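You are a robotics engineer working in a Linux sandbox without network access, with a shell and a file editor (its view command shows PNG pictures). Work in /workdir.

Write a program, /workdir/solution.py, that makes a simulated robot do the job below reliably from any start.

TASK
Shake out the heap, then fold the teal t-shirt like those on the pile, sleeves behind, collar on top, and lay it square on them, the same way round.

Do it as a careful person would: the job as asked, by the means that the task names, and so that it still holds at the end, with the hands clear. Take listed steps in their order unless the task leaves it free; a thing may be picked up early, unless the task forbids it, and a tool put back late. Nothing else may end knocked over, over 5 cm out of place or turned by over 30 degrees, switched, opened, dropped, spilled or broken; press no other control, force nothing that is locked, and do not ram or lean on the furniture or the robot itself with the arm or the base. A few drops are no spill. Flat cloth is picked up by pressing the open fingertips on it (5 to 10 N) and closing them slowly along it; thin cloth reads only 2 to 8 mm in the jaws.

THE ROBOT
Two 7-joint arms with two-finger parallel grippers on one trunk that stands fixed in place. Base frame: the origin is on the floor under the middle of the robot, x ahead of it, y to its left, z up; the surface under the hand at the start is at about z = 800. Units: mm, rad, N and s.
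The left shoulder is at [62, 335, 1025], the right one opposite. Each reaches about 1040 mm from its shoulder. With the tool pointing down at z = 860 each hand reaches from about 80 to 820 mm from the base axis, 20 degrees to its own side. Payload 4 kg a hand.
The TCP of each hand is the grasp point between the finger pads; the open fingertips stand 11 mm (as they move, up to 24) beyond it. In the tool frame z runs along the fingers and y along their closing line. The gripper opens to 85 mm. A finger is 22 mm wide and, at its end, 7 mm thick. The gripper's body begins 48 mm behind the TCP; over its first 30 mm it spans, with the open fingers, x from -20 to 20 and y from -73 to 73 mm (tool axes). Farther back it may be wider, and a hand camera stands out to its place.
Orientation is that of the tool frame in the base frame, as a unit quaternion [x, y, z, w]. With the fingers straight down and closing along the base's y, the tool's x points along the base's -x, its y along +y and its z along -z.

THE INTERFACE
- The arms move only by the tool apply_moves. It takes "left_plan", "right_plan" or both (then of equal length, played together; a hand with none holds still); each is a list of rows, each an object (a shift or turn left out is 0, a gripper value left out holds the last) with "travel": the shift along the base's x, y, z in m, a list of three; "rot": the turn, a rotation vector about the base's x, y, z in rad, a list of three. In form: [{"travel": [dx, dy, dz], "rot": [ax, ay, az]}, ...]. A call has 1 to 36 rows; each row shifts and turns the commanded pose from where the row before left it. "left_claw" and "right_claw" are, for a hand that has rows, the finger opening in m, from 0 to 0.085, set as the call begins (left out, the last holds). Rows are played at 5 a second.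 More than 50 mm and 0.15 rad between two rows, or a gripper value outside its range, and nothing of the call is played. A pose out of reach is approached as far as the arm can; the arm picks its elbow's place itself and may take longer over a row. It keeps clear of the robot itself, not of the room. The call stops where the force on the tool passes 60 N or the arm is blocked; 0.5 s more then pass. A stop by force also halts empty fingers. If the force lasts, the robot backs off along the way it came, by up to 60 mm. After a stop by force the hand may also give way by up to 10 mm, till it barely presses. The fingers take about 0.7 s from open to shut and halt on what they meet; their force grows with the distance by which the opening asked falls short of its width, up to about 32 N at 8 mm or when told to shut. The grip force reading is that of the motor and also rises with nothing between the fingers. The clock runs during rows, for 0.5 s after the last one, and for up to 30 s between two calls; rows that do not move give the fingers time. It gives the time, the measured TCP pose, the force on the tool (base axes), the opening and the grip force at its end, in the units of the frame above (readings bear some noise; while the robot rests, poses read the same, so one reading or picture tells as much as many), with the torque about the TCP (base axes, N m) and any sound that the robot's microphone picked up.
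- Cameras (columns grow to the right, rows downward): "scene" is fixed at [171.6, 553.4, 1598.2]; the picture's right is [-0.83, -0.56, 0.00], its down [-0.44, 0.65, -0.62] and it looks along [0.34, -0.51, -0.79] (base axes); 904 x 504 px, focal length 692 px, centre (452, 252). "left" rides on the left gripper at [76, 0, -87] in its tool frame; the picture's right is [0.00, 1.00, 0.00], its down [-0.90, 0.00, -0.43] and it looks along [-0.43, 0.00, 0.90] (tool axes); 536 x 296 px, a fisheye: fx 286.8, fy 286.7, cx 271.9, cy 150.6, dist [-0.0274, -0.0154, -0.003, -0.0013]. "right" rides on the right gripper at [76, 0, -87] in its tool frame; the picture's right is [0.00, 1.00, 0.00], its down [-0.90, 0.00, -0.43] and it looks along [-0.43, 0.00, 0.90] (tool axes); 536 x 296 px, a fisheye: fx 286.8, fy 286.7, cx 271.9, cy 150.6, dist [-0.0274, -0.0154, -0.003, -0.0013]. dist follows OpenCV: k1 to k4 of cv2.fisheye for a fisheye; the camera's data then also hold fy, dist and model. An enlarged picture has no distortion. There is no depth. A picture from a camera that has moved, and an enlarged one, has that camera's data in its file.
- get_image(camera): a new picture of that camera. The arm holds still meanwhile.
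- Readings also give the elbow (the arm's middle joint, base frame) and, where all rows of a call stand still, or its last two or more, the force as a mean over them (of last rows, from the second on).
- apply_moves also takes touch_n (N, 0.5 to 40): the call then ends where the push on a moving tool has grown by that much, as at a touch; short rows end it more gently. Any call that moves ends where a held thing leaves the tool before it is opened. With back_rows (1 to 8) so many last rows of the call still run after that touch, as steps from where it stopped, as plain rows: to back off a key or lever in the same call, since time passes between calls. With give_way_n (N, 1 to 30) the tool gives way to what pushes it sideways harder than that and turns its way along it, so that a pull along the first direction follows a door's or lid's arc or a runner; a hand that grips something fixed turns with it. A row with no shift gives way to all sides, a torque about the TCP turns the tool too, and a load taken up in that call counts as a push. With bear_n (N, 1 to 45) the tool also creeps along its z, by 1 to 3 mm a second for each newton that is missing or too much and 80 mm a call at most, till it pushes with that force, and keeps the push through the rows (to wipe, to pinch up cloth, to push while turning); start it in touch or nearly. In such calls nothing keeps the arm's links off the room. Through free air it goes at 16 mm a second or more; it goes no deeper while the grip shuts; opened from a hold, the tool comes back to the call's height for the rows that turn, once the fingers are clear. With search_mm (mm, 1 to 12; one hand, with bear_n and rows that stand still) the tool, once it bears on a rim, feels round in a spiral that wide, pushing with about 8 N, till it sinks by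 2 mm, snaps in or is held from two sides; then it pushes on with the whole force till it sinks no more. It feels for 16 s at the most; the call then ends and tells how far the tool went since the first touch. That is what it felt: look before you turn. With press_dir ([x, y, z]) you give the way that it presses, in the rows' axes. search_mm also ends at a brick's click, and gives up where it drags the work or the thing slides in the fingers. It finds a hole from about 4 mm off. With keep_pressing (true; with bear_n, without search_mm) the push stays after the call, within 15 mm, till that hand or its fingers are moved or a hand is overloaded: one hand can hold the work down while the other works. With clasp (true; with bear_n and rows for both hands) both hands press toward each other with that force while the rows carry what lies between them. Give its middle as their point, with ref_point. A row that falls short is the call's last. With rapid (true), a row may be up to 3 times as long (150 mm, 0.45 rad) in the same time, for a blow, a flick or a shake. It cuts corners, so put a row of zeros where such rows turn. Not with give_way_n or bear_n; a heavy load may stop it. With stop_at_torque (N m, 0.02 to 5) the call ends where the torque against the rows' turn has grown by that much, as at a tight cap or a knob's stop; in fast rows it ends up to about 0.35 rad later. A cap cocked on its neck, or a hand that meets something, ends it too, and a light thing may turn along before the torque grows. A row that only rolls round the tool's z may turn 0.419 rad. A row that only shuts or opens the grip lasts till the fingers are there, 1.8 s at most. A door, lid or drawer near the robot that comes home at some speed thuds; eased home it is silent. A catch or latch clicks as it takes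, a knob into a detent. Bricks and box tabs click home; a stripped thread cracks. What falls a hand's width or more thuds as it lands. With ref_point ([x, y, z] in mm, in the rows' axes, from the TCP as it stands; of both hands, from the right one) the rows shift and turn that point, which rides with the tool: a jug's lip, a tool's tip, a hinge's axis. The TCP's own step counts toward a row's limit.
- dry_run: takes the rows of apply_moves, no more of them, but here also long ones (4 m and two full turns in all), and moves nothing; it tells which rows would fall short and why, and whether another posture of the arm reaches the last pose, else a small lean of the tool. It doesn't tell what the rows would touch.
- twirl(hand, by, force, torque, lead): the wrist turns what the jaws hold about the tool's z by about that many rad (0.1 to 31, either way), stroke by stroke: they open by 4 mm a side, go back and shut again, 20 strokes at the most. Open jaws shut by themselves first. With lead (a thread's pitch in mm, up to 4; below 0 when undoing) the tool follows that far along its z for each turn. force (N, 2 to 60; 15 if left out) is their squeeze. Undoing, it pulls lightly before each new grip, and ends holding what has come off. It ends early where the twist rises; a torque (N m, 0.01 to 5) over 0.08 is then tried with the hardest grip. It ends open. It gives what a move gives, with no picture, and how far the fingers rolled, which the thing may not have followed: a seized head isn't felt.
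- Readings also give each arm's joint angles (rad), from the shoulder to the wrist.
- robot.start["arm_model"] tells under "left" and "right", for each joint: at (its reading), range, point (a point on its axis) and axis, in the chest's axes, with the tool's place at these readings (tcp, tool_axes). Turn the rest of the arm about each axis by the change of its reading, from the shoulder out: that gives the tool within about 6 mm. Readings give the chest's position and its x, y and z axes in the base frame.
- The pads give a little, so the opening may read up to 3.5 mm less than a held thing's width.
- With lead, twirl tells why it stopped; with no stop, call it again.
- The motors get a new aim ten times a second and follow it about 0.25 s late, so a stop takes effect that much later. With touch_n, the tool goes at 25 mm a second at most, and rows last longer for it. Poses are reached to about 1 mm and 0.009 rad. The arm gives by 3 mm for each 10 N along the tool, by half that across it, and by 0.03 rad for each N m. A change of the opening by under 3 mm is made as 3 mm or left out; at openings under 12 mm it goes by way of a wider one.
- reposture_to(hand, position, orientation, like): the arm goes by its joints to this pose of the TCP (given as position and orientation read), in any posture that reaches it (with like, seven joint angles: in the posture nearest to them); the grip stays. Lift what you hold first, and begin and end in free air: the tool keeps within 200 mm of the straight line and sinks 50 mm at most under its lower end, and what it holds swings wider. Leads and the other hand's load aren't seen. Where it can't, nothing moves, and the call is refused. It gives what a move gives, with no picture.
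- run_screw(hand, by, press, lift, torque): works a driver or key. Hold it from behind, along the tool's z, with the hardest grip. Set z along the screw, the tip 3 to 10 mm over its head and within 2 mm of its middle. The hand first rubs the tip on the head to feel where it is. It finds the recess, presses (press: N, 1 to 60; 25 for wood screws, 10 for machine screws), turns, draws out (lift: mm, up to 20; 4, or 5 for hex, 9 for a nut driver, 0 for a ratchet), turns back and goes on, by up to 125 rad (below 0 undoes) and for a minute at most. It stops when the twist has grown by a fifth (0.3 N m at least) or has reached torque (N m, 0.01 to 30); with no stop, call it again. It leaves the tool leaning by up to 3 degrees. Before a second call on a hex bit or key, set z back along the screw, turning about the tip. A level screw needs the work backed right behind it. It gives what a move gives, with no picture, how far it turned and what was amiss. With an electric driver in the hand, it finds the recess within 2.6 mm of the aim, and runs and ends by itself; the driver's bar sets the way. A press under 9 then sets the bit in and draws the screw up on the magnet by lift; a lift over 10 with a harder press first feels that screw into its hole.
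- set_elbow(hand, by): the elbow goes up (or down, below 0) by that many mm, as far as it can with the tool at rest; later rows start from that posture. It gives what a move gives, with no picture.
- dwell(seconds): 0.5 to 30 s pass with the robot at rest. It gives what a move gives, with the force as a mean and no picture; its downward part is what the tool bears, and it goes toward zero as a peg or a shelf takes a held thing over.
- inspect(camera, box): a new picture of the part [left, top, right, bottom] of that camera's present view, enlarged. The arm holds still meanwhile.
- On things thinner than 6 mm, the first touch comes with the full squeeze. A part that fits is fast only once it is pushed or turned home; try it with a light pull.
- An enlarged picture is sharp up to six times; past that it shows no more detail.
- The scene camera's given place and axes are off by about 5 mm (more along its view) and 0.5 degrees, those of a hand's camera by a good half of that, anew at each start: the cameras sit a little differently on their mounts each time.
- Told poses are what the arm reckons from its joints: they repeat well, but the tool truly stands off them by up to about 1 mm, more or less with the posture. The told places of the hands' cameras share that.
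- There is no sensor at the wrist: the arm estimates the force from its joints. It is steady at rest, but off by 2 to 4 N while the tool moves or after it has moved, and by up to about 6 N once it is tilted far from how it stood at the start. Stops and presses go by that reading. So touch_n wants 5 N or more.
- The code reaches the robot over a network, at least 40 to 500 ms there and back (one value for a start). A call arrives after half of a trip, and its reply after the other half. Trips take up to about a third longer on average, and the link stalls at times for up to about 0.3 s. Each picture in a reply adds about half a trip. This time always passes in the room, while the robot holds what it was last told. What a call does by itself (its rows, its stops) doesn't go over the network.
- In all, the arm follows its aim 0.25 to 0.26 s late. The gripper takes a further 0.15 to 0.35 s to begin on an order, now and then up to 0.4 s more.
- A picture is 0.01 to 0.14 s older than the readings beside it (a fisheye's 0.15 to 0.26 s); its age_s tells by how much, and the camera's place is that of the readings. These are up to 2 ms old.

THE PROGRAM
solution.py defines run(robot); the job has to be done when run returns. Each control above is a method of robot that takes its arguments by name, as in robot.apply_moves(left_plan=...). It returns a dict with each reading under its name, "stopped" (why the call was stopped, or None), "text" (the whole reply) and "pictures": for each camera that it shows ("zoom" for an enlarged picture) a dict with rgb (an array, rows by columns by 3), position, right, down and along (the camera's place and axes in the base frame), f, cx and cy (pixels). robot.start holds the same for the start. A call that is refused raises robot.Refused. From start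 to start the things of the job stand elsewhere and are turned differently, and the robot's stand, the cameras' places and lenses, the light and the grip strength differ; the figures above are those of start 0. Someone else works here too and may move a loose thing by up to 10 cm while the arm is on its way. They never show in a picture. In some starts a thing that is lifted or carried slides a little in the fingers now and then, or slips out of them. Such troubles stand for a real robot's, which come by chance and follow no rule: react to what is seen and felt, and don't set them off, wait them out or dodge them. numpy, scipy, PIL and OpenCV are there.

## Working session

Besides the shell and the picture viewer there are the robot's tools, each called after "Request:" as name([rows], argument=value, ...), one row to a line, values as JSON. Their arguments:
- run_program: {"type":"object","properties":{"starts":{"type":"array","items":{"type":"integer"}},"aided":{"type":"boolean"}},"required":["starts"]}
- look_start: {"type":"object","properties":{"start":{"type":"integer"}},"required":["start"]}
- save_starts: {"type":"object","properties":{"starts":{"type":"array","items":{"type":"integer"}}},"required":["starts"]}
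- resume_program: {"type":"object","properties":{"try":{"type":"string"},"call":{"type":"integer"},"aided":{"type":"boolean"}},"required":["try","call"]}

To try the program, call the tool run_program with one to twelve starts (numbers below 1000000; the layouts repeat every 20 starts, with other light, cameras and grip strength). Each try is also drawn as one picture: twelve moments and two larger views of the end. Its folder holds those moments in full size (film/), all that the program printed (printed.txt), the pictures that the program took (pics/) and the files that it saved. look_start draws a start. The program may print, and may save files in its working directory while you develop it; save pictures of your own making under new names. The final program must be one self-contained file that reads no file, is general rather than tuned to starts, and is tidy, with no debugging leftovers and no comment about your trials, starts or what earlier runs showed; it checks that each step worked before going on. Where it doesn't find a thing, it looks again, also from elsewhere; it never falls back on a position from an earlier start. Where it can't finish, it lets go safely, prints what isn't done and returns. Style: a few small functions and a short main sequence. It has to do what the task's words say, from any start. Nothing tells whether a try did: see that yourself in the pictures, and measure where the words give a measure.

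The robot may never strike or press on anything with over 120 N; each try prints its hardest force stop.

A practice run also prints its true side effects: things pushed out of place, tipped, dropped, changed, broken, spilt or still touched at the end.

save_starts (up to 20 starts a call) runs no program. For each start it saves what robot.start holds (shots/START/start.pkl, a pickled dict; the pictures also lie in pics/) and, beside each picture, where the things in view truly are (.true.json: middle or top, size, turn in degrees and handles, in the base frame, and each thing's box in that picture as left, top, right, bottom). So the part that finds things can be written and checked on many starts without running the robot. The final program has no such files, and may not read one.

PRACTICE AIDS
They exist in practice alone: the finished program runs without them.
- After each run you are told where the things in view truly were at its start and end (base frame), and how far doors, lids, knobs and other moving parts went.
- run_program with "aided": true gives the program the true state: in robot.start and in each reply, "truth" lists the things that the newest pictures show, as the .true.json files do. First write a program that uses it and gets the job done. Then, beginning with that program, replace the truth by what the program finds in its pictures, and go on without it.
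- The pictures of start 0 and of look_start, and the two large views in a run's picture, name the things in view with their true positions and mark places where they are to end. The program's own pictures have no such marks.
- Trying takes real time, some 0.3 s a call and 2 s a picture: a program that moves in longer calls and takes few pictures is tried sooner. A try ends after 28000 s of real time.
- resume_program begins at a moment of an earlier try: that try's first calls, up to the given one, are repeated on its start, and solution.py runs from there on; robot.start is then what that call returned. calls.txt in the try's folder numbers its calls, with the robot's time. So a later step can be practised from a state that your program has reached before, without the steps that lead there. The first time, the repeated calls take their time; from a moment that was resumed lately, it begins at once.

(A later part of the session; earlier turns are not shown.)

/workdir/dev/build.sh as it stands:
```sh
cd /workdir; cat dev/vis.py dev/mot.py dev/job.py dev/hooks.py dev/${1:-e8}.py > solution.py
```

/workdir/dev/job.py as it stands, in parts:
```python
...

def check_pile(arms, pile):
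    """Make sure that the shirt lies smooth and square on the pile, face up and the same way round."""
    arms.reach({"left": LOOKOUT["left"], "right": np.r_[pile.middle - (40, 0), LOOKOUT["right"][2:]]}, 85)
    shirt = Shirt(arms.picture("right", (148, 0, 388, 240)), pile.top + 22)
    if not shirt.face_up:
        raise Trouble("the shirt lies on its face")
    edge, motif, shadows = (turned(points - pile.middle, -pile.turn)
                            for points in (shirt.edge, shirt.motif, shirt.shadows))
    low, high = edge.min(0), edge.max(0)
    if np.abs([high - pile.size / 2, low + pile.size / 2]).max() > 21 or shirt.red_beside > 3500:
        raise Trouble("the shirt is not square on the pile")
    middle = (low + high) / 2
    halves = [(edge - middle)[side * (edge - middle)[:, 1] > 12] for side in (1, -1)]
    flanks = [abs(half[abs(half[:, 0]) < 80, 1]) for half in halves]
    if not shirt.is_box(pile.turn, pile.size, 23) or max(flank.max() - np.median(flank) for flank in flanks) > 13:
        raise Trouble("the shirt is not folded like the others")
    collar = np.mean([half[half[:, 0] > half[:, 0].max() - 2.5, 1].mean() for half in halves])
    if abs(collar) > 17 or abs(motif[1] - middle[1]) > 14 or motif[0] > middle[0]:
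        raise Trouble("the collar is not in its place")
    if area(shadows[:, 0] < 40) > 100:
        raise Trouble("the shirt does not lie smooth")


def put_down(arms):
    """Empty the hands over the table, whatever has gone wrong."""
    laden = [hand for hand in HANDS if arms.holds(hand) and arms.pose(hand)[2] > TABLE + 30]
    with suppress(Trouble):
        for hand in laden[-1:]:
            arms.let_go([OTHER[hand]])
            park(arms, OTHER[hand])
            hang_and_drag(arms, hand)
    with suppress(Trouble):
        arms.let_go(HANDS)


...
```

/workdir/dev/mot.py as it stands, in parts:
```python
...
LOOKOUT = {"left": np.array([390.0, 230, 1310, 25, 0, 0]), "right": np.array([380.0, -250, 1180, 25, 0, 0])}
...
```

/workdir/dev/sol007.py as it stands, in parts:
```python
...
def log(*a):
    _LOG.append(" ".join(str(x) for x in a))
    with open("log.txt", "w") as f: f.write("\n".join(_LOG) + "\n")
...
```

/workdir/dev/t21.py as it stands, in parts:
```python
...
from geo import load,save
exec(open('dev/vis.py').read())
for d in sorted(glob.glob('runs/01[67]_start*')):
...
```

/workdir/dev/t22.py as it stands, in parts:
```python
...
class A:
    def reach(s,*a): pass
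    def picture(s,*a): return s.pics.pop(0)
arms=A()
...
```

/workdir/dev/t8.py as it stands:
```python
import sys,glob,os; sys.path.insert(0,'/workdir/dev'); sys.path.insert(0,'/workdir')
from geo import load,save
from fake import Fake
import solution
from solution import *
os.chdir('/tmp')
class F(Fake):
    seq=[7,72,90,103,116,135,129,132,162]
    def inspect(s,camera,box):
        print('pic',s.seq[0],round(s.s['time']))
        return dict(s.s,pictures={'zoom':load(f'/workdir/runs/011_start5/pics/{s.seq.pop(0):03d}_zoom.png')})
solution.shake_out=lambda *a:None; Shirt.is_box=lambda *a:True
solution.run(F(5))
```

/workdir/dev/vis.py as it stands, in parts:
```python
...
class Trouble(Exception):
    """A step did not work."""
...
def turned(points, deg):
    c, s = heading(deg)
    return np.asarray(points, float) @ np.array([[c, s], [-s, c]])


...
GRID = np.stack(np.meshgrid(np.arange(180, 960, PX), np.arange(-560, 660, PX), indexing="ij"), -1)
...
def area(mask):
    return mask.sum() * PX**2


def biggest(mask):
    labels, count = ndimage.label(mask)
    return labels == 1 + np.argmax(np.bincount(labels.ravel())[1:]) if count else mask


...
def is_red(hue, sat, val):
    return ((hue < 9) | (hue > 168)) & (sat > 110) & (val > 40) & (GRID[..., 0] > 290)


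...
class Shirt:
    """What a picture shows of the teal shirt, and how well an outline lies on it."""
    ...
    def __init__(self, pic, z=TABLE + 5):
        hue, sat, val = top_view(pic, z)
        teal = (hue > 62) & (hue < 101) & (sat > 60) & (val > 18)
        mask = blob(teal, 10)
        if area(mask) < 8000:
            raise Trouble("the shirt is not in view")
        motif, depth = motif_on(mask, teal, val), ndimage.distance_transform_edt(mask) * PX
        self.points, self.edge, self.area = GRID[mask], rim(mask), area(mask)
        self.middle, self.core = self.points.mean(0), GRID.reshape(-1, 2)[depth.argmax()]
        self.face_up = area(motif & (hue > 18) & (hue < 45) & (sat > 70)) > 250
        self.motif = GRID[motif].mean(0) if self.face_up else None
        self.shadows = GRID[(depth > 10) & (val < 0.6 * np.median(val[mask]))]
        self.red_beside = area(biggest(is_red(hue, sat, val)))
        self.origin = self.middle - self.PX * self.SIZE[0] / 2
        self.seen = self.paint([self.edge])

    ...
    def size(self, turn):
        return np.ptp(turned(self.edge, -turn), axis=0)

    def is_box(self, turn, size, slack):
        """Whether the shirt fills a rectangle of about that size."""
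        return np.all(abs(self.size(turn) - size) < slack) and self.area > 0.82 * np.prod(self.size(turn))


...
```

View /workdir/pics/u.png

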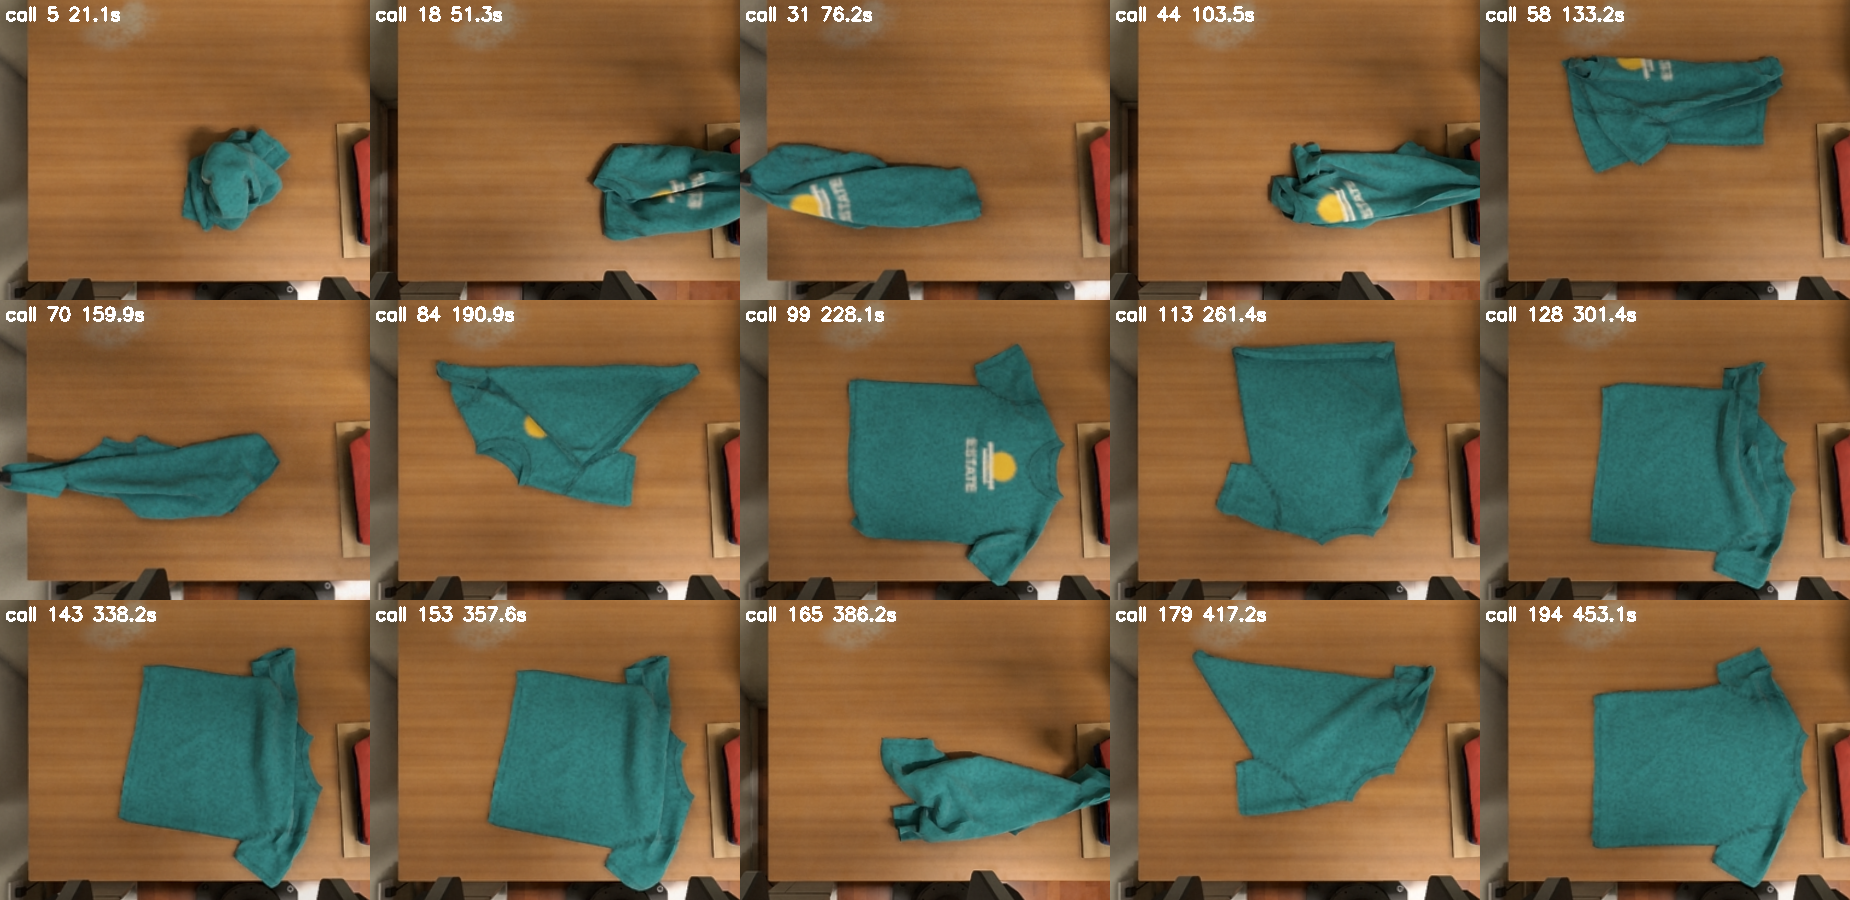

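View /workdir/pics/v.png

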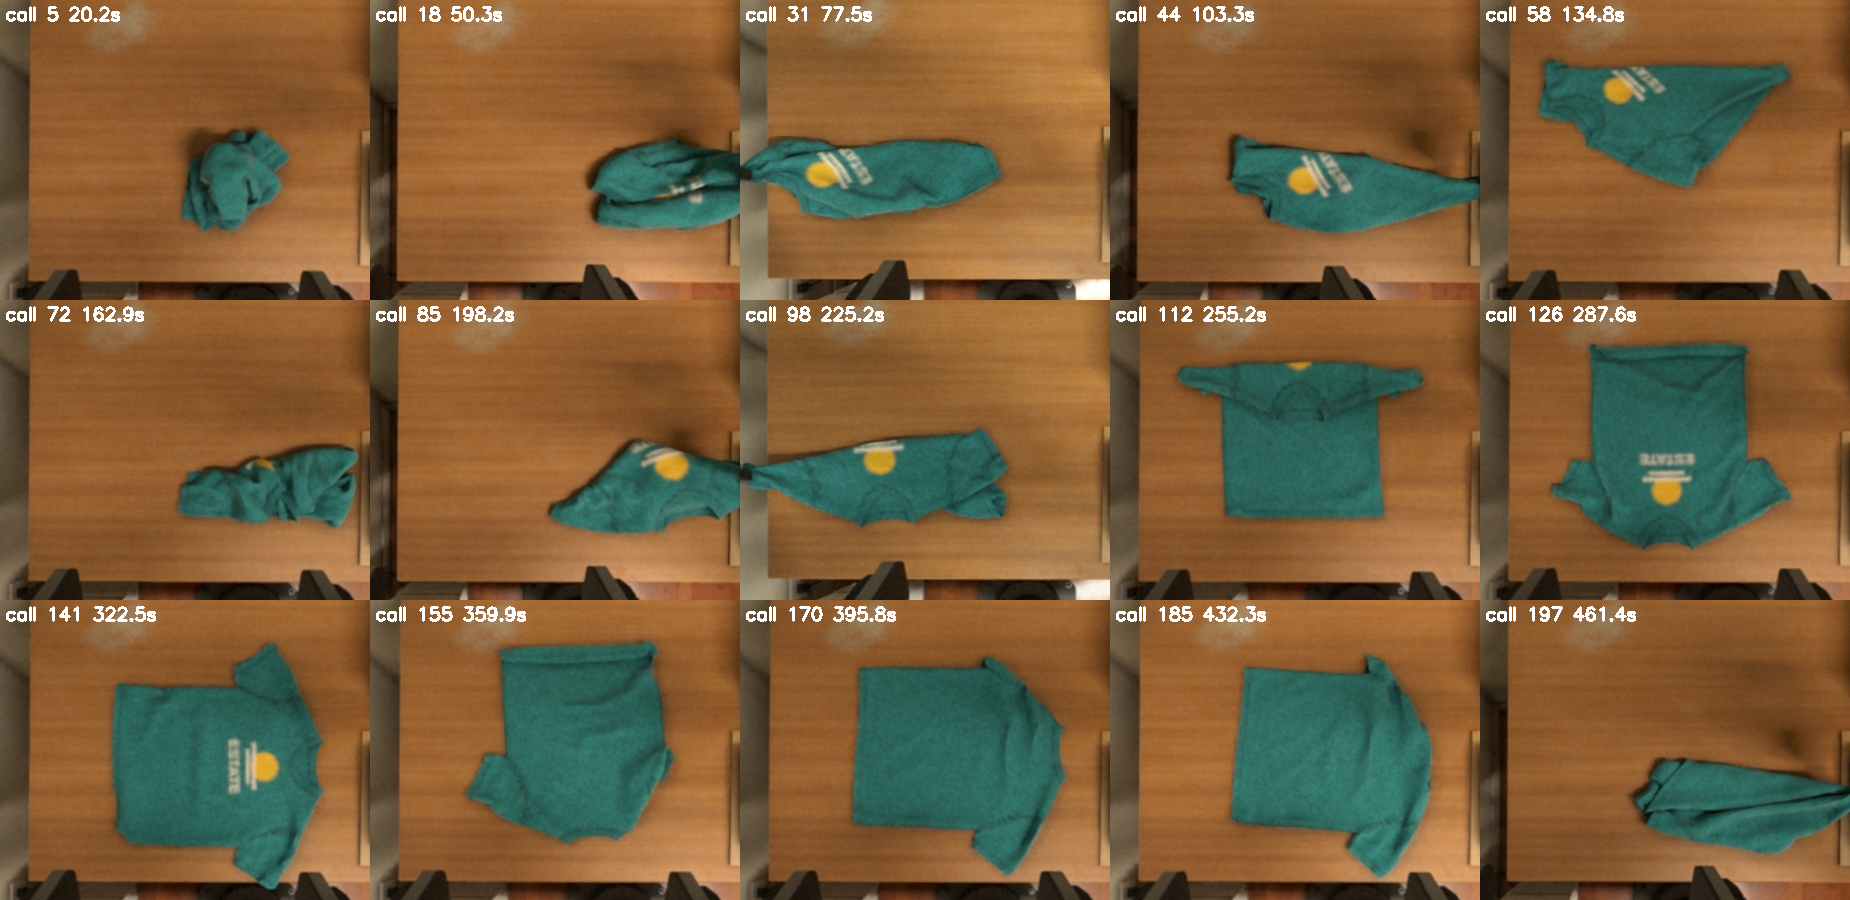

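```bash
cd /workdir; python - <<'E'
v=open('dev/vis.py').read()
v=v.replace('''        self.red_beside = area(biggest(is_red(hue, sat, val)))
''','''        grooves = ndimage.gaussian_filter(np.log(val + 5.0), (2.5, 0.8), order=(0, 2)) > 0.1
        self.ledges = GRID[(depth > 10) & grooves]  # where an upper layer ends well inside the outline
        self.red_beside = area(biggest(is_red(hue, sat, val)))
''')
v=v.replace('''    def is_box(self, turn, size, slack):
        """Whether the shirt fills a rectangle of about that size."""
        return np.all(abs(self.size(turn) - size) < slack) and self.area > 0.82 * np.prod(self.size(turn))
''','''    def is_box(self, turn, size, slack, fill=0.82):
        """Whether the shirt fills a rectangle of about that size."""
        return np.all(abs(self.size(turn) - size) < slack) and self.area > fill * np.prod(self.size(turn))
''')
open('dev/vis.py','w').write(v)
s=open('dev/job.py').read()
i,j=s.index('def check_pile'),s.index('def put_down')
s=s[:i]+'''def check_fold(shirt, pile):
    """Make sure that the shirt is folded like those of the pile, and lies the same way round."""
    if not shirt.face_up or not shirt.is_box(pile.turn, pile.size, 23, fill=0.845):
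        raise Trouble("the shirt is not folded like the others")
    outline = turned(shirt.edge, -pile.turn)
    edge, motif, shadows, ledges = (turned(points, -pile.turn) - (outline.min(0) + outline.max(0)) / 2
                                    for points in (shirt.edge, shirt.motif, shirt.shadows, shirt.ledges))
    halves = [edge[side * edge[:, 1] > 12] for side in (1, -1)]
    collar = np.mean([half[half[:, 0] > half[:, 0].max() - 2.5, 1].mean() for half in halves])
    if abs(collar) > 17 or abs(motif[1]) > 14 or motif[0] > 0:
        raise Trouble("the collar is not in its place")
    if np.any((abs(ledges[:, 1]) > 72) & (abs(ledges[:, 0] - 20) < 60)):
        raise Trouble("a lower layer sticks out at the side")
    if area(shadows[:, 0] < 40) > 100:
        raise Trouble("the shirt does not lie smooth")


def check_pile(arms, pile):
    """Make sure that the shirt lies square on the pile and is folded neatly."""
    arms.reach({"left": LOOKOUT["left"], "right": np.r_[pile.middle - (40, 0), LOOKOUT["right"][2:]]}, 85)
    shirt = Shirt(arms.picture("right", (148, 0, 388, 240)), pile.top + 22)
    edge = turned(shirt.edge - pile.middle, -pile.turn)
    if np.abs([edge.max(0) - pile.size / 2, edge.min(0) + pile.size / 2]).max() > 21 or shirt.red_beside > 3500:
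        raise Trouble("the shirt is not square on the pile")
    check_fold(shirt, pile)


'''+s[j:]
open('dev/job.py','w').write(s)
E
cat dev/vis.py dev/mot.py dev/job.py > solution.py; awk 'length>120' solution.py; python dev/t22.py '01[6789]' | awk '{printf "%s %s ", $1, $2; for(i=1;i<=NF;i++) if($i=="red"){for(j=i+2;j<=NF;j++) printf "%s ",$j}; print ""}'; sed -i 's/Shirt.is_box=lambda \*a:True/Shirt.is_box=lambda *a,**k:True/' dev/t8.py; python dev/t8.py | tail -2
```

```text
016_start0 189 OK 
016_start3 145 OK 
016_start4 192 OK 
016_start5 144 OK 
016_start6 160 OK 
016_start7 162 the shirt is not folded like the others 
016_start9 177 a lower layer sticks out at the side 
016_start14 146 OK 
017_start22 190 OK 
017_start26 185 OK 
017_start26 338 the shirt does not lie smooth 
017_start28 214 the collar is not in its place 
017_start30 175 the shirt is not square on the pile 
017_start30 345 the shirt is not square on the pile 
017_start31 159 OK 
017_start32 296 the shirt is not square on the pile 
017_start33 141 a lower layer sticks out at the side 
017_start33 297 the shirt is not folded like the others 
017_start35 203 a lower layer sticks out at the side 
017_start36 163 OK 
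017_start36 290 the collar is not in its place 
017_start37 161 a lower layer sticks out at the side 
017_start38 161 the shirt is not square on the pile 
017_start38 304 OK 
017_start39 158 OK 
017_start39 313 the shirt is not square on the pile 
018_start40 154 OK 
018_start41 188 OK 
018_start42 155 OK 
018_start43 139 OK 
018_start44 155 OK 
018_start45 139 OK 
018_start46 157 OK 
018_start47 153 the collar is not in its place 
018_start48 215 OK 
018_start49 187 the shirt is not folded like the others 
018_start49 394 OK 
018_start50 201 OK 
018_start51 154 the shirt is not square on the pile 
018_start51 421 OK 
019_start52 286 the shirt is not square on the pile 
019_start52 446 a lower layer sticks out at the side 
019_start53 139 a lower layer sticks out at the side 
019_start54 154 OK 
019_start55 215 the shirt is not folded like the others 
019_start56 138 OK 
019_start57 138 OK 
019_start58 156 OK 
019_start59 153 OK 
019_start60 153 OK 
019_start61 169 the shirt is not folded like the others 
019_start67 321 OK 
019_start69 287 OK 
pic 162 98
The teal shirt lies folded on the pile.
```

```bash
cd /workdir && cat dev/vis.py dev/mot.py dev/job.py | diff - solution.py && echo same && cp solution.py dev/sol020.py && wc solution.py && diff dev/sol019.py solution.py
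```

```text
same
  920  5088 40596 solution.py
160a161,162
>         grooves = ndimage.gaussian_filter(np.log(val + 5.0), (2.5, 0.8), order=(0, 2)) > 0.1
>         self.ledges = GRID[(depth > 10) & grooves]  # where an upper layer ends well inside the outline
222c224
<     def is_box(self, turn, size, slack):
---
>     def is_box(self, turn, size, slack, fill=0.82):
224c226
<         return np.all(abs(self.size(turn) - size) < slack) and self.area > 0.82 * np.prod(self.size(turn))
---
>         return np.all(abs(self.size(turn) - size) < slack) and self.area > fill * np.prod(self.size(turn))
857,871c859,861
< def check_pile(arms, pile):
<     """Make sure that the shirt lies smooth and square on the pile, face up and the same way round."""
<     arms.reach({"left": LOOKOUT["left"], "right": np.r_[pile.middle - (40, 0), LOOKOUT["right"][2:]]}, 85)
<     shirt = Shirt(arms.picture("right", (148, 0, 388, 240)), pile.top + 22)
<     if not shirt.face_up:
<         raise Trouble("the shirt lies on its face")
<     edge, motif, shadows = (turned(points - pile.middle, -pile.turn)
<                             for points in (shirt.edge, shirt.motif, shirt.shadows))
<     low, high = edge.min(0), edge.max(0)
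<     if np.abs([high - pile.size / 2, low + pile.size / 2]).max() > 21 or shirt.red_beside > 3500:
<         raise Trouble("the shirt is not square on the pile")
<     middle = (low + high) / 2
<     halves = [(edge - middle)[side * (edge - middle)[:, 1] > 12] for side in (1, -1)]
<     flanks = [abs(half[abs(half[:, 0]) < 80, 1]) for half in halves]
<     if not shirt.is_box(pile.turn, pile.size, 23) or max(flank.max() - np.median(flank) for flank in flanks) > 13:
---
> def check_fold(shirt, pile):
>     """Make sure that the shirt is folded like those of the pile, and lies the same way round."""
>     if not shirt.face_up or not shirt.is_box(pile.turn, pile.size, 23, fill=0.845):
872a863,866
>     outline = turned(shirt.edge, -pile.turn)
>     edge, motif, shadows, ledges = (turned(points, -pile.turn) - (outline.min(0) + outline.max(0)) / 2
>                                     for points in (shirt.edge, shirt.motif, shirt.shadows, shirt.ledges))
>     halves = [edge[side * edge[:, 1] > 12] for side in (1, -1)]
874c868
<     if abs(collar) > 17 or abs(motif[1] - middle[1]) > 14 or motif[0] > middle[0]:
---
>     if abs(collar) > 17 or abs(motif[1]) > 14 or motif[0] > 0:
875a870,871
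>     if np.any((abs(ledges[:, 1]) > 72) & (abs(ledges[:, 0] - 20) < 60)):
>         raise Trouble("a lower layer sticks out at the side")
877a874,883
> 
> 
> def check_pile(arms, pile):
>     """Make sure that the shirt lies square on the pile and is folded neatly."""
>     arms.reach({"left": LOOKOUT["left"], "right": np.r_[pile.middle - (40, 0), LOOKOUT["right"][2:]]}, 85)
>     shirt = Shirt(arms.picture("right", (148, 0, 388, 240)), pile.top + 22)
>     edge = turned(shirt.edge - pile.middle, -pile.turn)
>     if np.abs([edge.max(0) - pile.size / 2, edge.min(0) + pile.size / 2]).max() > 21 or shirt.red_beside > 3500:
>         raise Trouble("the shirt is not square on the pile")
>     check_fold(shirt, pile)
```

```bash
cd /workdir && cat solution.py | head -520
```

```text
"""Shake out the teal t-shirt, fold it like those on the pile and lay it on them. Units: mm and degrees."""
from collections import namedtuple
from contextlib import suppress

import cv2
import numpy as np
from scipy import ndimage, optimize
from scipy.spatial.transform import Rotation


class Trouble(Exception):
    """A step did not work."""


# ---------------------------------------------------------------- geometry
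def unit(v):
    return np.asarray(v, float) / (np.linalg.norm(v) + 1e-9)


def heading(deg):
    return np.array([np.cos(np.radians(deg)), np.sin(np.radians(deg))])


def bearing(v):
    return float(np.degrees(np.arctan2(v[1], v[0])))


def wrap(deg, period=360):
    return (deg + period / 2) % period - period / 2


def turned(points, deg):
    c, s = heading(deg)
    return np.asarray(points, float) @ np.array([[c, s], [-s, c]])


def clip(polygon, side):
    """The part of a polygon where side (a value for each corner) is not negative."""
    out = []
    for i in range(len(polygon)):
        if (side[i - 1] < 0) != (side[i] < 0):
            out.append(polygon[i - 1] + (polygon[i] - polygon[i - 1]) * side[i - 1] / (side[i - 1] - side[i]))
        if side[i] >= 0:
            out.append(polygon[i])
    return np.array(out).reshape(-1, 2)


# ---------------------------------------------------------------- the shirt's shape
# In the shirt's own axes x runs from the hem to the top of the collar, where it is 0.
# A pose is (x, y of the chest, heading of the collar); with a crease, its normal's heading and its distance follow.
NECK, SHOULDER_SEAM, SLEEVE_TIP, HEM_CORNER = (0, 53), (-42, 138), (-95, 245), (-422, 157)
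HALF = np.array([NECK, SHOULDER_SEAM, SLEEVE_TIP, (-180, 198), (-170, 161), HEM_CORNER], float)
OUTLINE = np.vstack([[(-18, 0)], HALF, HALF[::-1] * (1, -1)])
CHEST = np.array([-100.0, 0.0])


def crease_distance(pose, points):
    """How far points of the shirt lie beyond its crease."""
    return turned(points - CHEST, pose[2]) @ heading(pose[3]) - pose[4]


def on_table(pose, points):
    """Where points of the shirt lie."""
    where = turned(points - CHEST, pose[2]) + pose[:2]
    if len(pose) == 3:
        return where
    return where - 2 * np.multiply.outer(np.maximum(crease_distance(pose, points), 0), heading(pose[3]))


def to_shirt(pose, points):
    return turned(points - pose[:2], -pose[2]) + CHEST


def layers(pose):
    """The outline on the table and, with a crease, that of the part which is folded over."""
    if len(pose) == 3:
        return [on_table(pose, OUTLINE)]
    return [on_table(pose, clip(OUTLINE, side * crease_distance(pose, OUTLINE))) for side in (-1, 1)]


def bare(pose, point):
    """Whether a point of the shirt lies well clear of what is folded over or under."""
    if len(pose) == 3:
        return True
    other = layers(pose)[int(crease_distance(pose, point) < 0)].astype(np.float32)
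    return len(other) < 3 or cv2.pointPolygonTest(other, on_table(pose, point).tolist(), True) < -12


# ---------------------------------------------------------------- seeing
TABLE = 800.0
PX = 2.0
GRID = np.stack(np.meshgrid(np.arange(180, 960, PX), np.arange(-560, 660, PX), indexing="ij"), -1)
Pile = namedtuple("Pile", "middle turn size motif top")


def top_view(pic, z):
    """Hue, saturation and brightness at the points of GRID, for things that lie at height z."""
    ray = np.dstack([GRID, np.full(GRID.shape[:2], z)]) - pic["position"]
    depth = np.maximum(ray @ pic["along"], 1.0)
    u = pic["cx"] + pic["f"] * (ray @ pic["right"]) / depth
    v = pic["cy"] + pic["f"] * (ray @ pic["down"]) / depth
    view = cv2.remap(pic["rgb"], u.astype(np.float32) - 0.5, v.astype(np.float32) - 0.5, cv2.INTER_LINEAR)
    return np.moveaxis(cv2.cvtColor(view, cv2.COLOR_RGB2HSV).astype(int), -1, 0)


def area(mask):
    return mask.sum() * PX**2


def biggest(mask):
    labels, count = ndimage.label(mask)
    return labels == 1 + np.argmax(np.bincount(labels.ravel())[1:]) if count else mask


def blob(mask, gap):
    """The biggest patch of a mask, without specks, holes and gaps up to that width."""
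    for operation, size in ((cv2.MORPH_OPEN, 6), (cv2.MORPH_CLOSE, gap)):
        disc = cv2.getStructuringElement(cv2.MORPH_ELLIPSE, (int(size / PX) | 1,) * 2)
        mask = cv2.morphologyEx(mask.astype(np.uint8), operation, disc)
    return ndimage.binary_fill_holes(biggest(mask > 0))


def rim(mask):
    contour = max(cv2.findContours(mask.astype(np.uint8), cv2.RETR_EXTERNAL, cv2.CHAIN_APPROX_NONE)[0], key=len)
    return GRID[contour[:, 0, 1], contour[:, 0, 0]]


def is_red(hue, sat, val):
    return ((hue < 9) | (hue > 168)) & (sat > 110) & (val > 40) & (GRID[..., 0] > 290)


def motif_on(shirt, cloth, val):
    """The print on a shirt's chest, a yellow sun over white letters: lighter than the cloth and not of its colour."""
    return ndimage.binary_erosion(shirt, iterations=3) & ~cloth & (val > np.median(val[shirt]))


def paint(polygons, shape, origin, px):
    canvas = np.zeros(shape, np.uint8)
    for polygon in polygons:
        if len(polygon) > 2:
            cv2.fillPoly(canvas, [np.round((polygon - origin)[:, ::-1] / px * 16).astype(np.int32)], 1, shift=4)
    return canvas


class Shirt:
    """What a picture shows of the teal shirt, and how well an outline lies on it."""
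    PX, SIZE = 4.0, (220, 220)

    def __init__(self, pic, z=TABLE + 5):
        hue, sat, val = top_view(pic, z)
        teal = (hue > 62) & (hue < 101) & (sat > 60) & (val > 18)
        mask = blob(teal, 10)
        if area(mask) < 8000:
            raise Trouble("the shirt is not in view")
        motif, depth = motif_on(mask, teal, val), ndimage.distance_transform_edt(mask) * PX
        self.points, self.edge, self.area = GRID[mask], rim(mask), area(mask)
        self.middle, self.core = self.points.mean(0), GRID.reshape(-1, 2)[depth.argmax()]
        self.face_up = area(motif & (hue > 18) & (hue < 45) & (sat > 70)) > 250
        self.motif = GRID[motif].mean(0) if self.face_up else None
        self.shadows = GRID[(depth > 10) & (val < 0.6 * np.median(val[mask]))]
        grooves = ndimage.gaussian_filter(np.log(val + 5.0), (2.5, 0.8), order=(0, 2)) > 0.1
        self.ledges = GRID[(depth > 10) & grooves]  # where an upper layer ends well inside the outline
        self.red_beside = area(biggest(is_red(hue, sat, val)))
        self.origin = self.middle - self.PX * self.SIZE[0] / 2
        self.seen = self.paint([self.edge])

    def paint(self, polygons):
        return paint(polygons, self.SIZE, self.origin, self.PX)

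    def overlap(self, pose):
        model = self.paint(layers(pose))
        return np.count_nonzero(model & self.seen) / np.count_nonzero(model | self.seen)

    def polish(self, pose):
        simplex = np.vstack([pose, pose + np.diag([15, 15, 6, 6, 15][:len(pose)])])
        return optimize.minimize(lambda p: -self.overlap(p), pose, method="Nelder-Mead",
                                 options=dict(initial_simplex=simplex, xatol=0.5, fatol=1e-3)).x

    def best_of(self, guesses, count):
        return max((self.polish(pose) for pose in sorted(guesses, key=self.overlap)[-count:]), key=self.overlap)

    def fit_flat(self):
        return self.best_of([np.r_[self.middle + 90 * heading(turn), turn] for turn in range(0, 360, 10)], 3)

    def fit_creased(self):
        """Try each long side as the crease: mirrored there, the shirt must show its whole outline."""
        hull = cv2.approxPolyDP(cv2.convexHull(self.edge.astype(np.float32)), 14, True)[:, 0].astype(float)
        guesses = []
        for a, b in sorted(zip(hull, np.roll(hull, 1, 0)), key=lambda side: -np.linalg.norm(side[0] - side[1]))[:3]:
            normal = unit(turned(b - a, 90))
            normal *= np.sign((a - self.middle) @ normal)
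            opened = self.paint([self.edge, self.edge - 2 * np.outer((self.edge - a) @ normal, normal)])
            for turn in range(0, 360, 10):
                outline = turned(OUTLINE - CHEST, turn)
                low, shape = outline.min(0), tuple((np.ptp(outline, axis=0) / self.PX + 2).astype(int))
                match = cv2.matchTemplate(opened, paint([outline], shape, low, self.PX), cv2.TM_CCORR)
                chest = self.origin + self.PX * np.array(np.unravel_index(match.argmax(), match.shape)) - low
                guesses.append(np.r_[chest, turn, bearing(normal), abs((a - chest) @ normal)])
        return self.best_of(guesses, 7)

    def nearest(self, point):
        return self.edge[np.argmin(np.linalg.norm(self.edge - point, axis=1))]

    def tip(self, where):
        """The point of the edge that stands out most near that place."""
        near = self.edge[np.linalg.norm(self.edge - self.nearest(where), axis=1) < 45]
        return near[np.argmax(near @ unit(where - self.middle))]

    def half_width(self, pose, side, station):
        """How far the edge lies from the middle line, on one side and at one station along the shirt."""
        along, across = to_shirt(pose, self.points).T
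        return np.median([np.max(side * across[abs(along - station - d) < 5], initial=0) for d in range(-40, 41, 10)])

    def squared(self, pose, stations):
        """The pose moved onto the middle line and the top end of a shirt whose sides are folded in."""
        off = [(self.half_width(pose, 1, s) - self.half_width(pose, -1, s)) / 2 for s in stations]
        slope, offset = np.polyfit(stations, off, 1)
        pose = np.r_[on_table(pose, (CHEST[0], offset + slope * CHEST[0])), pose[2] + np.degrees(np.arctan(slope))]
        return np.r_[pose[:2] + to_shirt(pose, self.edge)[:, 0].max() * heading(pose[2]), pose[2]]

    def size(self, turn):
        return np.ptp(turned(self.edge, -turn), axis=0)

    def is_box(self, turn, size, slack, fill=0.82):
        """Whether the shirt fills a rectangle of about that size."""
        return np.all(abs(self.size(turn) - size) < slack) and self.area > fill * np.prod(self.size(turn))


def see_pile(pic, z):
    """The top shirt of the pile, taken to lie at height z. Its print lies off the middle, away from the collar."""
    hue, sat, val = top_view(pic, z)
    red = is_red(hue, sat, val)
    face = blob(red, 14)
    if area(face) < 20000 or area(motif_on(face, red, val)) < 1500:
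        raise Trouble("the pile is not in view")
    motif = GRID[motif_on(face, red, val)].mean(0)
    middle, size, turn = cv2.minAreaRect(rim(face).astype(np.float32))
    if size[0] < size[1]:
        size, turn = size[::-1], turn + 90
    if (motif - middle) @ heading(turn) > 0:
        turn += 180
    return Pile(np.array(middle), wrap(turn), np.array(size) + 10, motif, z)


# ---------------------------------------------------------------- moving
# A hand's pose is (x, y, z of the shut fingertips, lean along x, lean along y, yaw); its place is (x, y, z, yaw).
# At yaw 0 the camera is on the far side and the fingers close along y.
# A grip is (spot on the table, direction in which the fingers close).
HANDS = ("left", "right")
OTHER = {"left": "right", "right": "left"}
SIDE = {"left": 1, "right": -1}
SHOULDER = {"left": np.array([62.0, 335.0, 1025.0]), "right": np.array([62.0, -335.0, 1025.0])}
LOOKOUT = {"left": np.array([390.0, 230, 1310, 25, 0, 0]), "right": np.array([380.0, -250, 1180, 25, 0, 0])}
STRAIGHT_WRIST = {hand: np.array([440.0, 170 * SIDE[hand], 1030, 34, -15 * SIDE[hand], 0]) for hand in HANDS}
POSTURE = {"left": [0.2, -0.1, -0.2, 1.1, 0.1, 1.7, -0.4], "right": [0.1, -0.3, -0.2, 1.7, 0.1, 1.3, -0.3]}
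LEFT_ELBOW_OUT = [-0.6, -0.2, -0.8, 1.1, 0.0, 1.7, -0.2]
TIP, WRIST, UPPER_ARM, FOREARM = 23.0, 333.0, 420.0, 314.0
TOOL_PARTS = np.array([(85, 0, -110), (0, 0, -110), (0, 0, -220), (0, 0, -WRIST)])
PART_RADII = np.array([25, 60, 55, 55])
SHELF_X, SHELF_Z = 635.0, 1320.0
SLOW, BRISK, FAST = 28, 45, 110  # mm a row
JAWS = 40  # the opening with which a pinch begins
STILL = {"travel": [0, 0, 0]}


def leaning(lean):
    return Rotation.from_rotvec(np.radians([lean[1], -lean[0], 0]))


def orientation(pose):
    return leaning(pose[3:5]) * Rotation.from_euler("xz", [180, pose[5]], degrees=True)


def tcp(pose):
    return pose[:3] - TIP * orientation(pose).apply([0, 0, 1])


def raised(pose, by):
    return pose + by * np.eye(len(pose))[2]


def row(a, b):
    return {"travel": ((tcp(b) - tcp(a)) / 1000).tolist(),
            "rot": (orientation(b) * orientation(a).inv()).as_rotvec().tolist()}


def outward(hand, point):
    return bearing(np.asarray(point[:2]) - SHOULDER[hand][:2])


def comfortable(hand, pose):
    """Whether the arm takes this pose well inside its limits and clear of the shelf."""
    turn = orientation(pose)
    along = turn.apply([0, 0, 1])
    arm = pose[:3] - WRIST * along - SHOULDER[hand]
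    reach, ahead = np.linalg.norm(arm), heading(outward(hand, pose))
    if not 270 < reach < 695:
        return False
    at_wrist = np.arccos((reach**2 + FOREARM**2 - UPPER_ARM**2) / (2 * reach * FOREARM))
    rise = np.arctan2(arm[2], arm[:2] @ ahead) - at_wrist
    bend = np.arccos(np.r_[np.cos(rise) * ahead, np.sin(rise)] @ along)
    x, _, z = (pose[:3] + turn.apply(TOOL_PARTS)).T + PART_RADII
    return bend < 1.85 and np.all(x - SHELF_X < 3 * np.maximum(SHELF_Z - z, 0))


def tilts(hand, tips, most):
    """Tilts in the order of preference. Of two hands close together the nearer one leans back from the other;
    of two that are far apart the farther one leans, which lifts its elbow over the other."""
    gap = sum(np.subtract(tip[:2], tips[hand][:2]) for tip in tips.values())
    lean = max(26, 0.4 * (tips[hand][0] - 385)) if np.linalg.norm(gap) < 210 else -26
    return sorted(range(0, most + 1, 2), key=lambda tilt: abs(tilt - lean * unit(gap)[0]))


def carrying(hand, places):
    """The pose for places[hand]."""
    *tip, yaw = places[hand]
    for tilt in tilts(hand, places, 90):
        pose = np.r_[tip, tilt * heading(outward(hand, tip)), yaw]
        if comfortable(hand, pose):
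            return pose
    raise Trouble(f"the {hand} hand cannot reach {np.round(tip)}")


def pinching(hand, grips, turn=0):
    """The pose with both fingertips on grips[hand], closing as nearly along its direction as the reach allows.

    The yaw leaves the wrist room for the turn that is to follow."""
    spot, across = grips[hand]
    out = outward(hand, spot)
    easy = (out - 40 * SIDE[hand] - turn) / 2
    for share in np.linspace(1, 0, 7):
        toward = out + share * wrap(bearing(across) + 90 - out, 180)
        yaw = easy + wrap(toward - easy, 180)
        for tilt in tilts(hand, {h: grip[0] for h, grip in grips.items()}, 50):
            heel = 11 * min(tilt / 10, 1) * heading(tilt)
            pose = np.r_[spot + heel[0] * heading(toward), TABLE + heel[1], tilt * heading(toward), yaw]
            if comfortable(hand, pose):
                return pose
    raise Trouble(f"the {hand} hand cannot reach {np.round(spot)}")


class Arms:
    """The two arms, and their newest readings."""

    def __init__(self, robot):
        self.robot, self.now, self.shut = robot, dict(robot.start), set()
        self.yaw = dict.fromkeys(HANDS, 0.0)

    def call(self, name, **args):
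        try:
            reply = getattr(self.robot, name)(**args)
        except self.robot.Refused as why:
            raise Trouble(why) from None
        self.now.update(reply)
        if reply.get("stopped") and "touch_n" not in args:
            raise Trouble(reply["stopped"])
        return reply

    def pose(self, hand):
        turn = Rotation.from_quat(self.now[hand + "_orientation"])
        along = turn.apply([0, 0, 1])
        lean = unit(along[:2]) * np.degrees(np.arccos(np.clip(-along[2], -1, 1)))
        yaw = bearing((leaning(lean).inv() * turn).apply([1, 0, 0]))
        return np.r_[self.now[hand + "_position"] + TIP * along, lean, self.yaw[hand] + wrap(yaw - self.yaw[hand])]

    def place(self, hand):
        return self.pose(hand)[[0, 1, 2, 5]]

    def holds(self, hand, thickness=1.0):
        return hand in self.shut and self.now[hand + "_opening"] > thickness

    def check_hold(self, hands):
        for hand in hands:
            if not self.holds(hand):
                raise Trouble(f"the {hand} hand holds no cloth")

    def play(self, rows, opening=None, **options):
        if opening is not None:
            options.update({hand + "_claw": opening / 1000 for hand in rows})
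            self.shut = self.shut - set(rows) if opening else self.shut | set(rows)
        for first in range(0, max(map(len, rows.values())), 36):
            self.call("apply_moves", **{hand + "_plan": rows[hand][first:first + 36] for hand in rows}, **options)

    def stay(self, hands, count=1, opening=None, **options):
        self.play({hand: [STILL] * count for hand in hands}, opening, **options)

    def move(self, paths, step=BRISK, opening=None):
        """Go through the given poses, all hands in time with each other."""
        swing = 7.5 * max(step / BRISK, 1)
        track = [np.array([self.pose(hand) for hand in paths])]
        for goal in np.stack(list(paths.values()), 1):
            shift, turn = (np.linalg.norm(part, axis=1).max() for part in np.hsplit(goal - track[-1], 2))
            track += list(np.linspace(track[-1], goal, int(max(shift / step, turn / swing)) + 2)[1:])
        rows = {hand: list(map(row, poses, poses[1:])) for hand, poses in zip(paths, np.stack(track, 1))}
        self.yaw.update({hand: (self.yaw[hand] + path[-1][5]) / 2 for hand, path in paths.items()})
        self.play(rows, opening, rapid=step > BRISK)
        self.yaw.update({hand: self.pose(hand)[5] for hand in paths})
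        for hand, path in paths.items():
            if np.abs(self.pose(hand) - path[-1]).max() > 15:
                raise Trouble(f"the {hand} hand fell short")

    def route(self, paths, step):
        """Poses, about a step apart, along straight legs through the given places."""
        places = [np.array([self.place(hand) for hand in paths])]
        for goal in np.stack(list(paths.values()), 1):
            count = np.linalg.norm((goal - places[-1])[:, :3], axis=1).max() / (0.95 * step)
            places += list(np.linspace(places[-1], goal, int(count) + 2)[1:])
        return {hand: [carrying(hand, dict(zip(paths, both))) for both in places[1:]] for hand in paths}

    def travel(self, paths, step=BRISK):
        self.move(self.route(paths, step), step)

    def carry(self, paths, step=BRISK):
        self.travel(paths, step)
        self.check_hold(paths)

    def reach(self, poses, opening=None):
        """Take empty hands to the given poses."""
        paths = self.route({hand: [pose[[0, 1, 2, 5]]] for hand, pose in poses.items()}, FAST)
        self.move({hand: path[:-1] + [poses[hand]] for hand, path in paths.items()}, FAST, opening)

    def press(self, rows, force, opening=None):
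        self.play(rows, opening, bear_n=force, press_dir=[0, 0, -1])

    def close(self, hands, force=7):
        self.press({hand: [STILL] for hand in hands}, force, 0)
        self.check_hold(hands)

    def pinch(self, grips, turn=0, above=7, opening=JAWS, force=7):
        """Press the open fingertips on the cloth, from that far above the table, and close them."""
        poses = {hand: pinching(hand, grips, turn) for hand in grips}
        self.reach({hand: raised(pose, 90) for hand, pose in poses.items()}, opening)
        self.move({hand: [raised(pose, above + 18), raised(pose, above)] for hand, pose in poses.items()})
        self.press({hand: [STILL] * (5 + above // 5) for hand in grips}, force)
        self.close(grips, force)

    def grab(self, hand, spot):
        """Pinch cloth that lies at an unknown height."""
        self.reach({hand: raised(pinching(hand, {hand: (spot, (0, 1))}), 160)}, JAWS)
        self.move({hand: [raised(self.pose(hand), -60)]})
        self.play({hand: [{"travel": [0, 0, -0.005]}] * 19}, touch_n=6)
        self.press({hand: [STILL] * 6}, 7)
        self.close([hand])

    def let_go(self, hands, opening=36):
        self.stay(hands, 1, opening)
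        self.travel({hand: [raised(self.place(hand), 70 * (self.place(hand)[2] < 1000))] for hand in hands})

    def shake(self, hands):
        jolt = [{"travel": [0, 0, dz]} for dz in (-0.11, 0, 0.11, 0)]
        self.play({hand: jolt * 2 for hand in hands}, rapid=True)
        self.check_hold(hands)

    def reposture(self, hand, poses, like):
        with suppress(Trouble):
            for pose in poses:
                self.call("reposture_to", hand=hand, position=tcp(pose).tolist(),
                          orientation=orientation(pose).as_quat().tolist(), like=like)
                self.yaw[hand] = 0.0

    def unwind(self):
        """Bring an arm that is not at its lookout in the usual posture there by its joints."""
        for hand in ("right", "left"):
            for way in ([LOOKOUT[hand]], [STRAIGHT_WRIST[hand], LOOKOUT[hand]]):
                twist = np.abs(np.subtract(self.now[hand + "_joint angles"], POSTURE[hand])).max()
                if twist > 1.0 or np.abs(self.pose(hand) - LOOKOUT[hand]).max() > 15:
                    self.reposture(hand, way, POSTURE[hand])

    def withdraw(self):
        with suppress(Trouble):
            self.reach(LOOKOUT, 85)
        self.unwind()

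    def picture(self, hand, box=(68, 0, 468, 296)):
        self.call("dwell", seconds=0.5)
        return self.call("inspect", camera=hand, box=list(box))["pictures"]["zoom"]


def slant(left, right):
    """The turn of the line between the hands: 0 with the left one on the left, 90 with it nearer than the other."""
    return wrap(bearing(left - right) - 90)


def between(arms):
    """Middle, length and slant of the line between the hands."""
    left, right = arms.pose("left")[:3], arms.pose("right")[:3]
    return (left + right) / 2, np.linalg.norm(left - right), slant(left, right)


def subdivided(first, stations):
    """The stations, with more between them where their fourth value, a turn, changes much."""
    track = [np.array(first, float)]
    for station in stations:
        track += list(np.linspace(track[-1], station, int(abs(station[3] - track[-1][3]) / 15) + 2)[1:])
    return track[1:]


def carry_pair(arms, span, stations, step=BRISK):
    """Carry with both hands through stations (x, y, z, slant). The grips turn with the line between them."""
    middle, _, turn = between(arms)
    arms.carry({hand: [np.r_[(x, y) + turned((0, SIDE[hand] * span / 2), to), z, arms.pose(hand)[5] + to - turn]
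                       for x, y, z, to in subdivided((*middle, turn), stations)] for hand in HANDS}, step)


class Load:
    """Both hands moved as one body, so that they do not twist what they hold.

    Its stations are (x, y, z, turn, pitch); the pitch leans both hands along the turn's heading."""

    def __init__(self, arms, station):
        self.arms, self.first, self.last = arms, np.array(station), station
        self.poses = {hand: arms.pose(hand) for hand in HANDS}

    def pose(self, hand, station):
        pose, (_, _, rise, turn, pitch) = self.poses[hand], station - self.first
        return np.r_[station[:2] + turned(pose[:2] - self.first[:2], turn), pose[2] + rise,
                     turned(pose[3:5], turn) + pitch * heading(station[3]), pose[5] + turn]

    def eased(self, station):
        """The station with the nearest pitch that suits both arms."""
```

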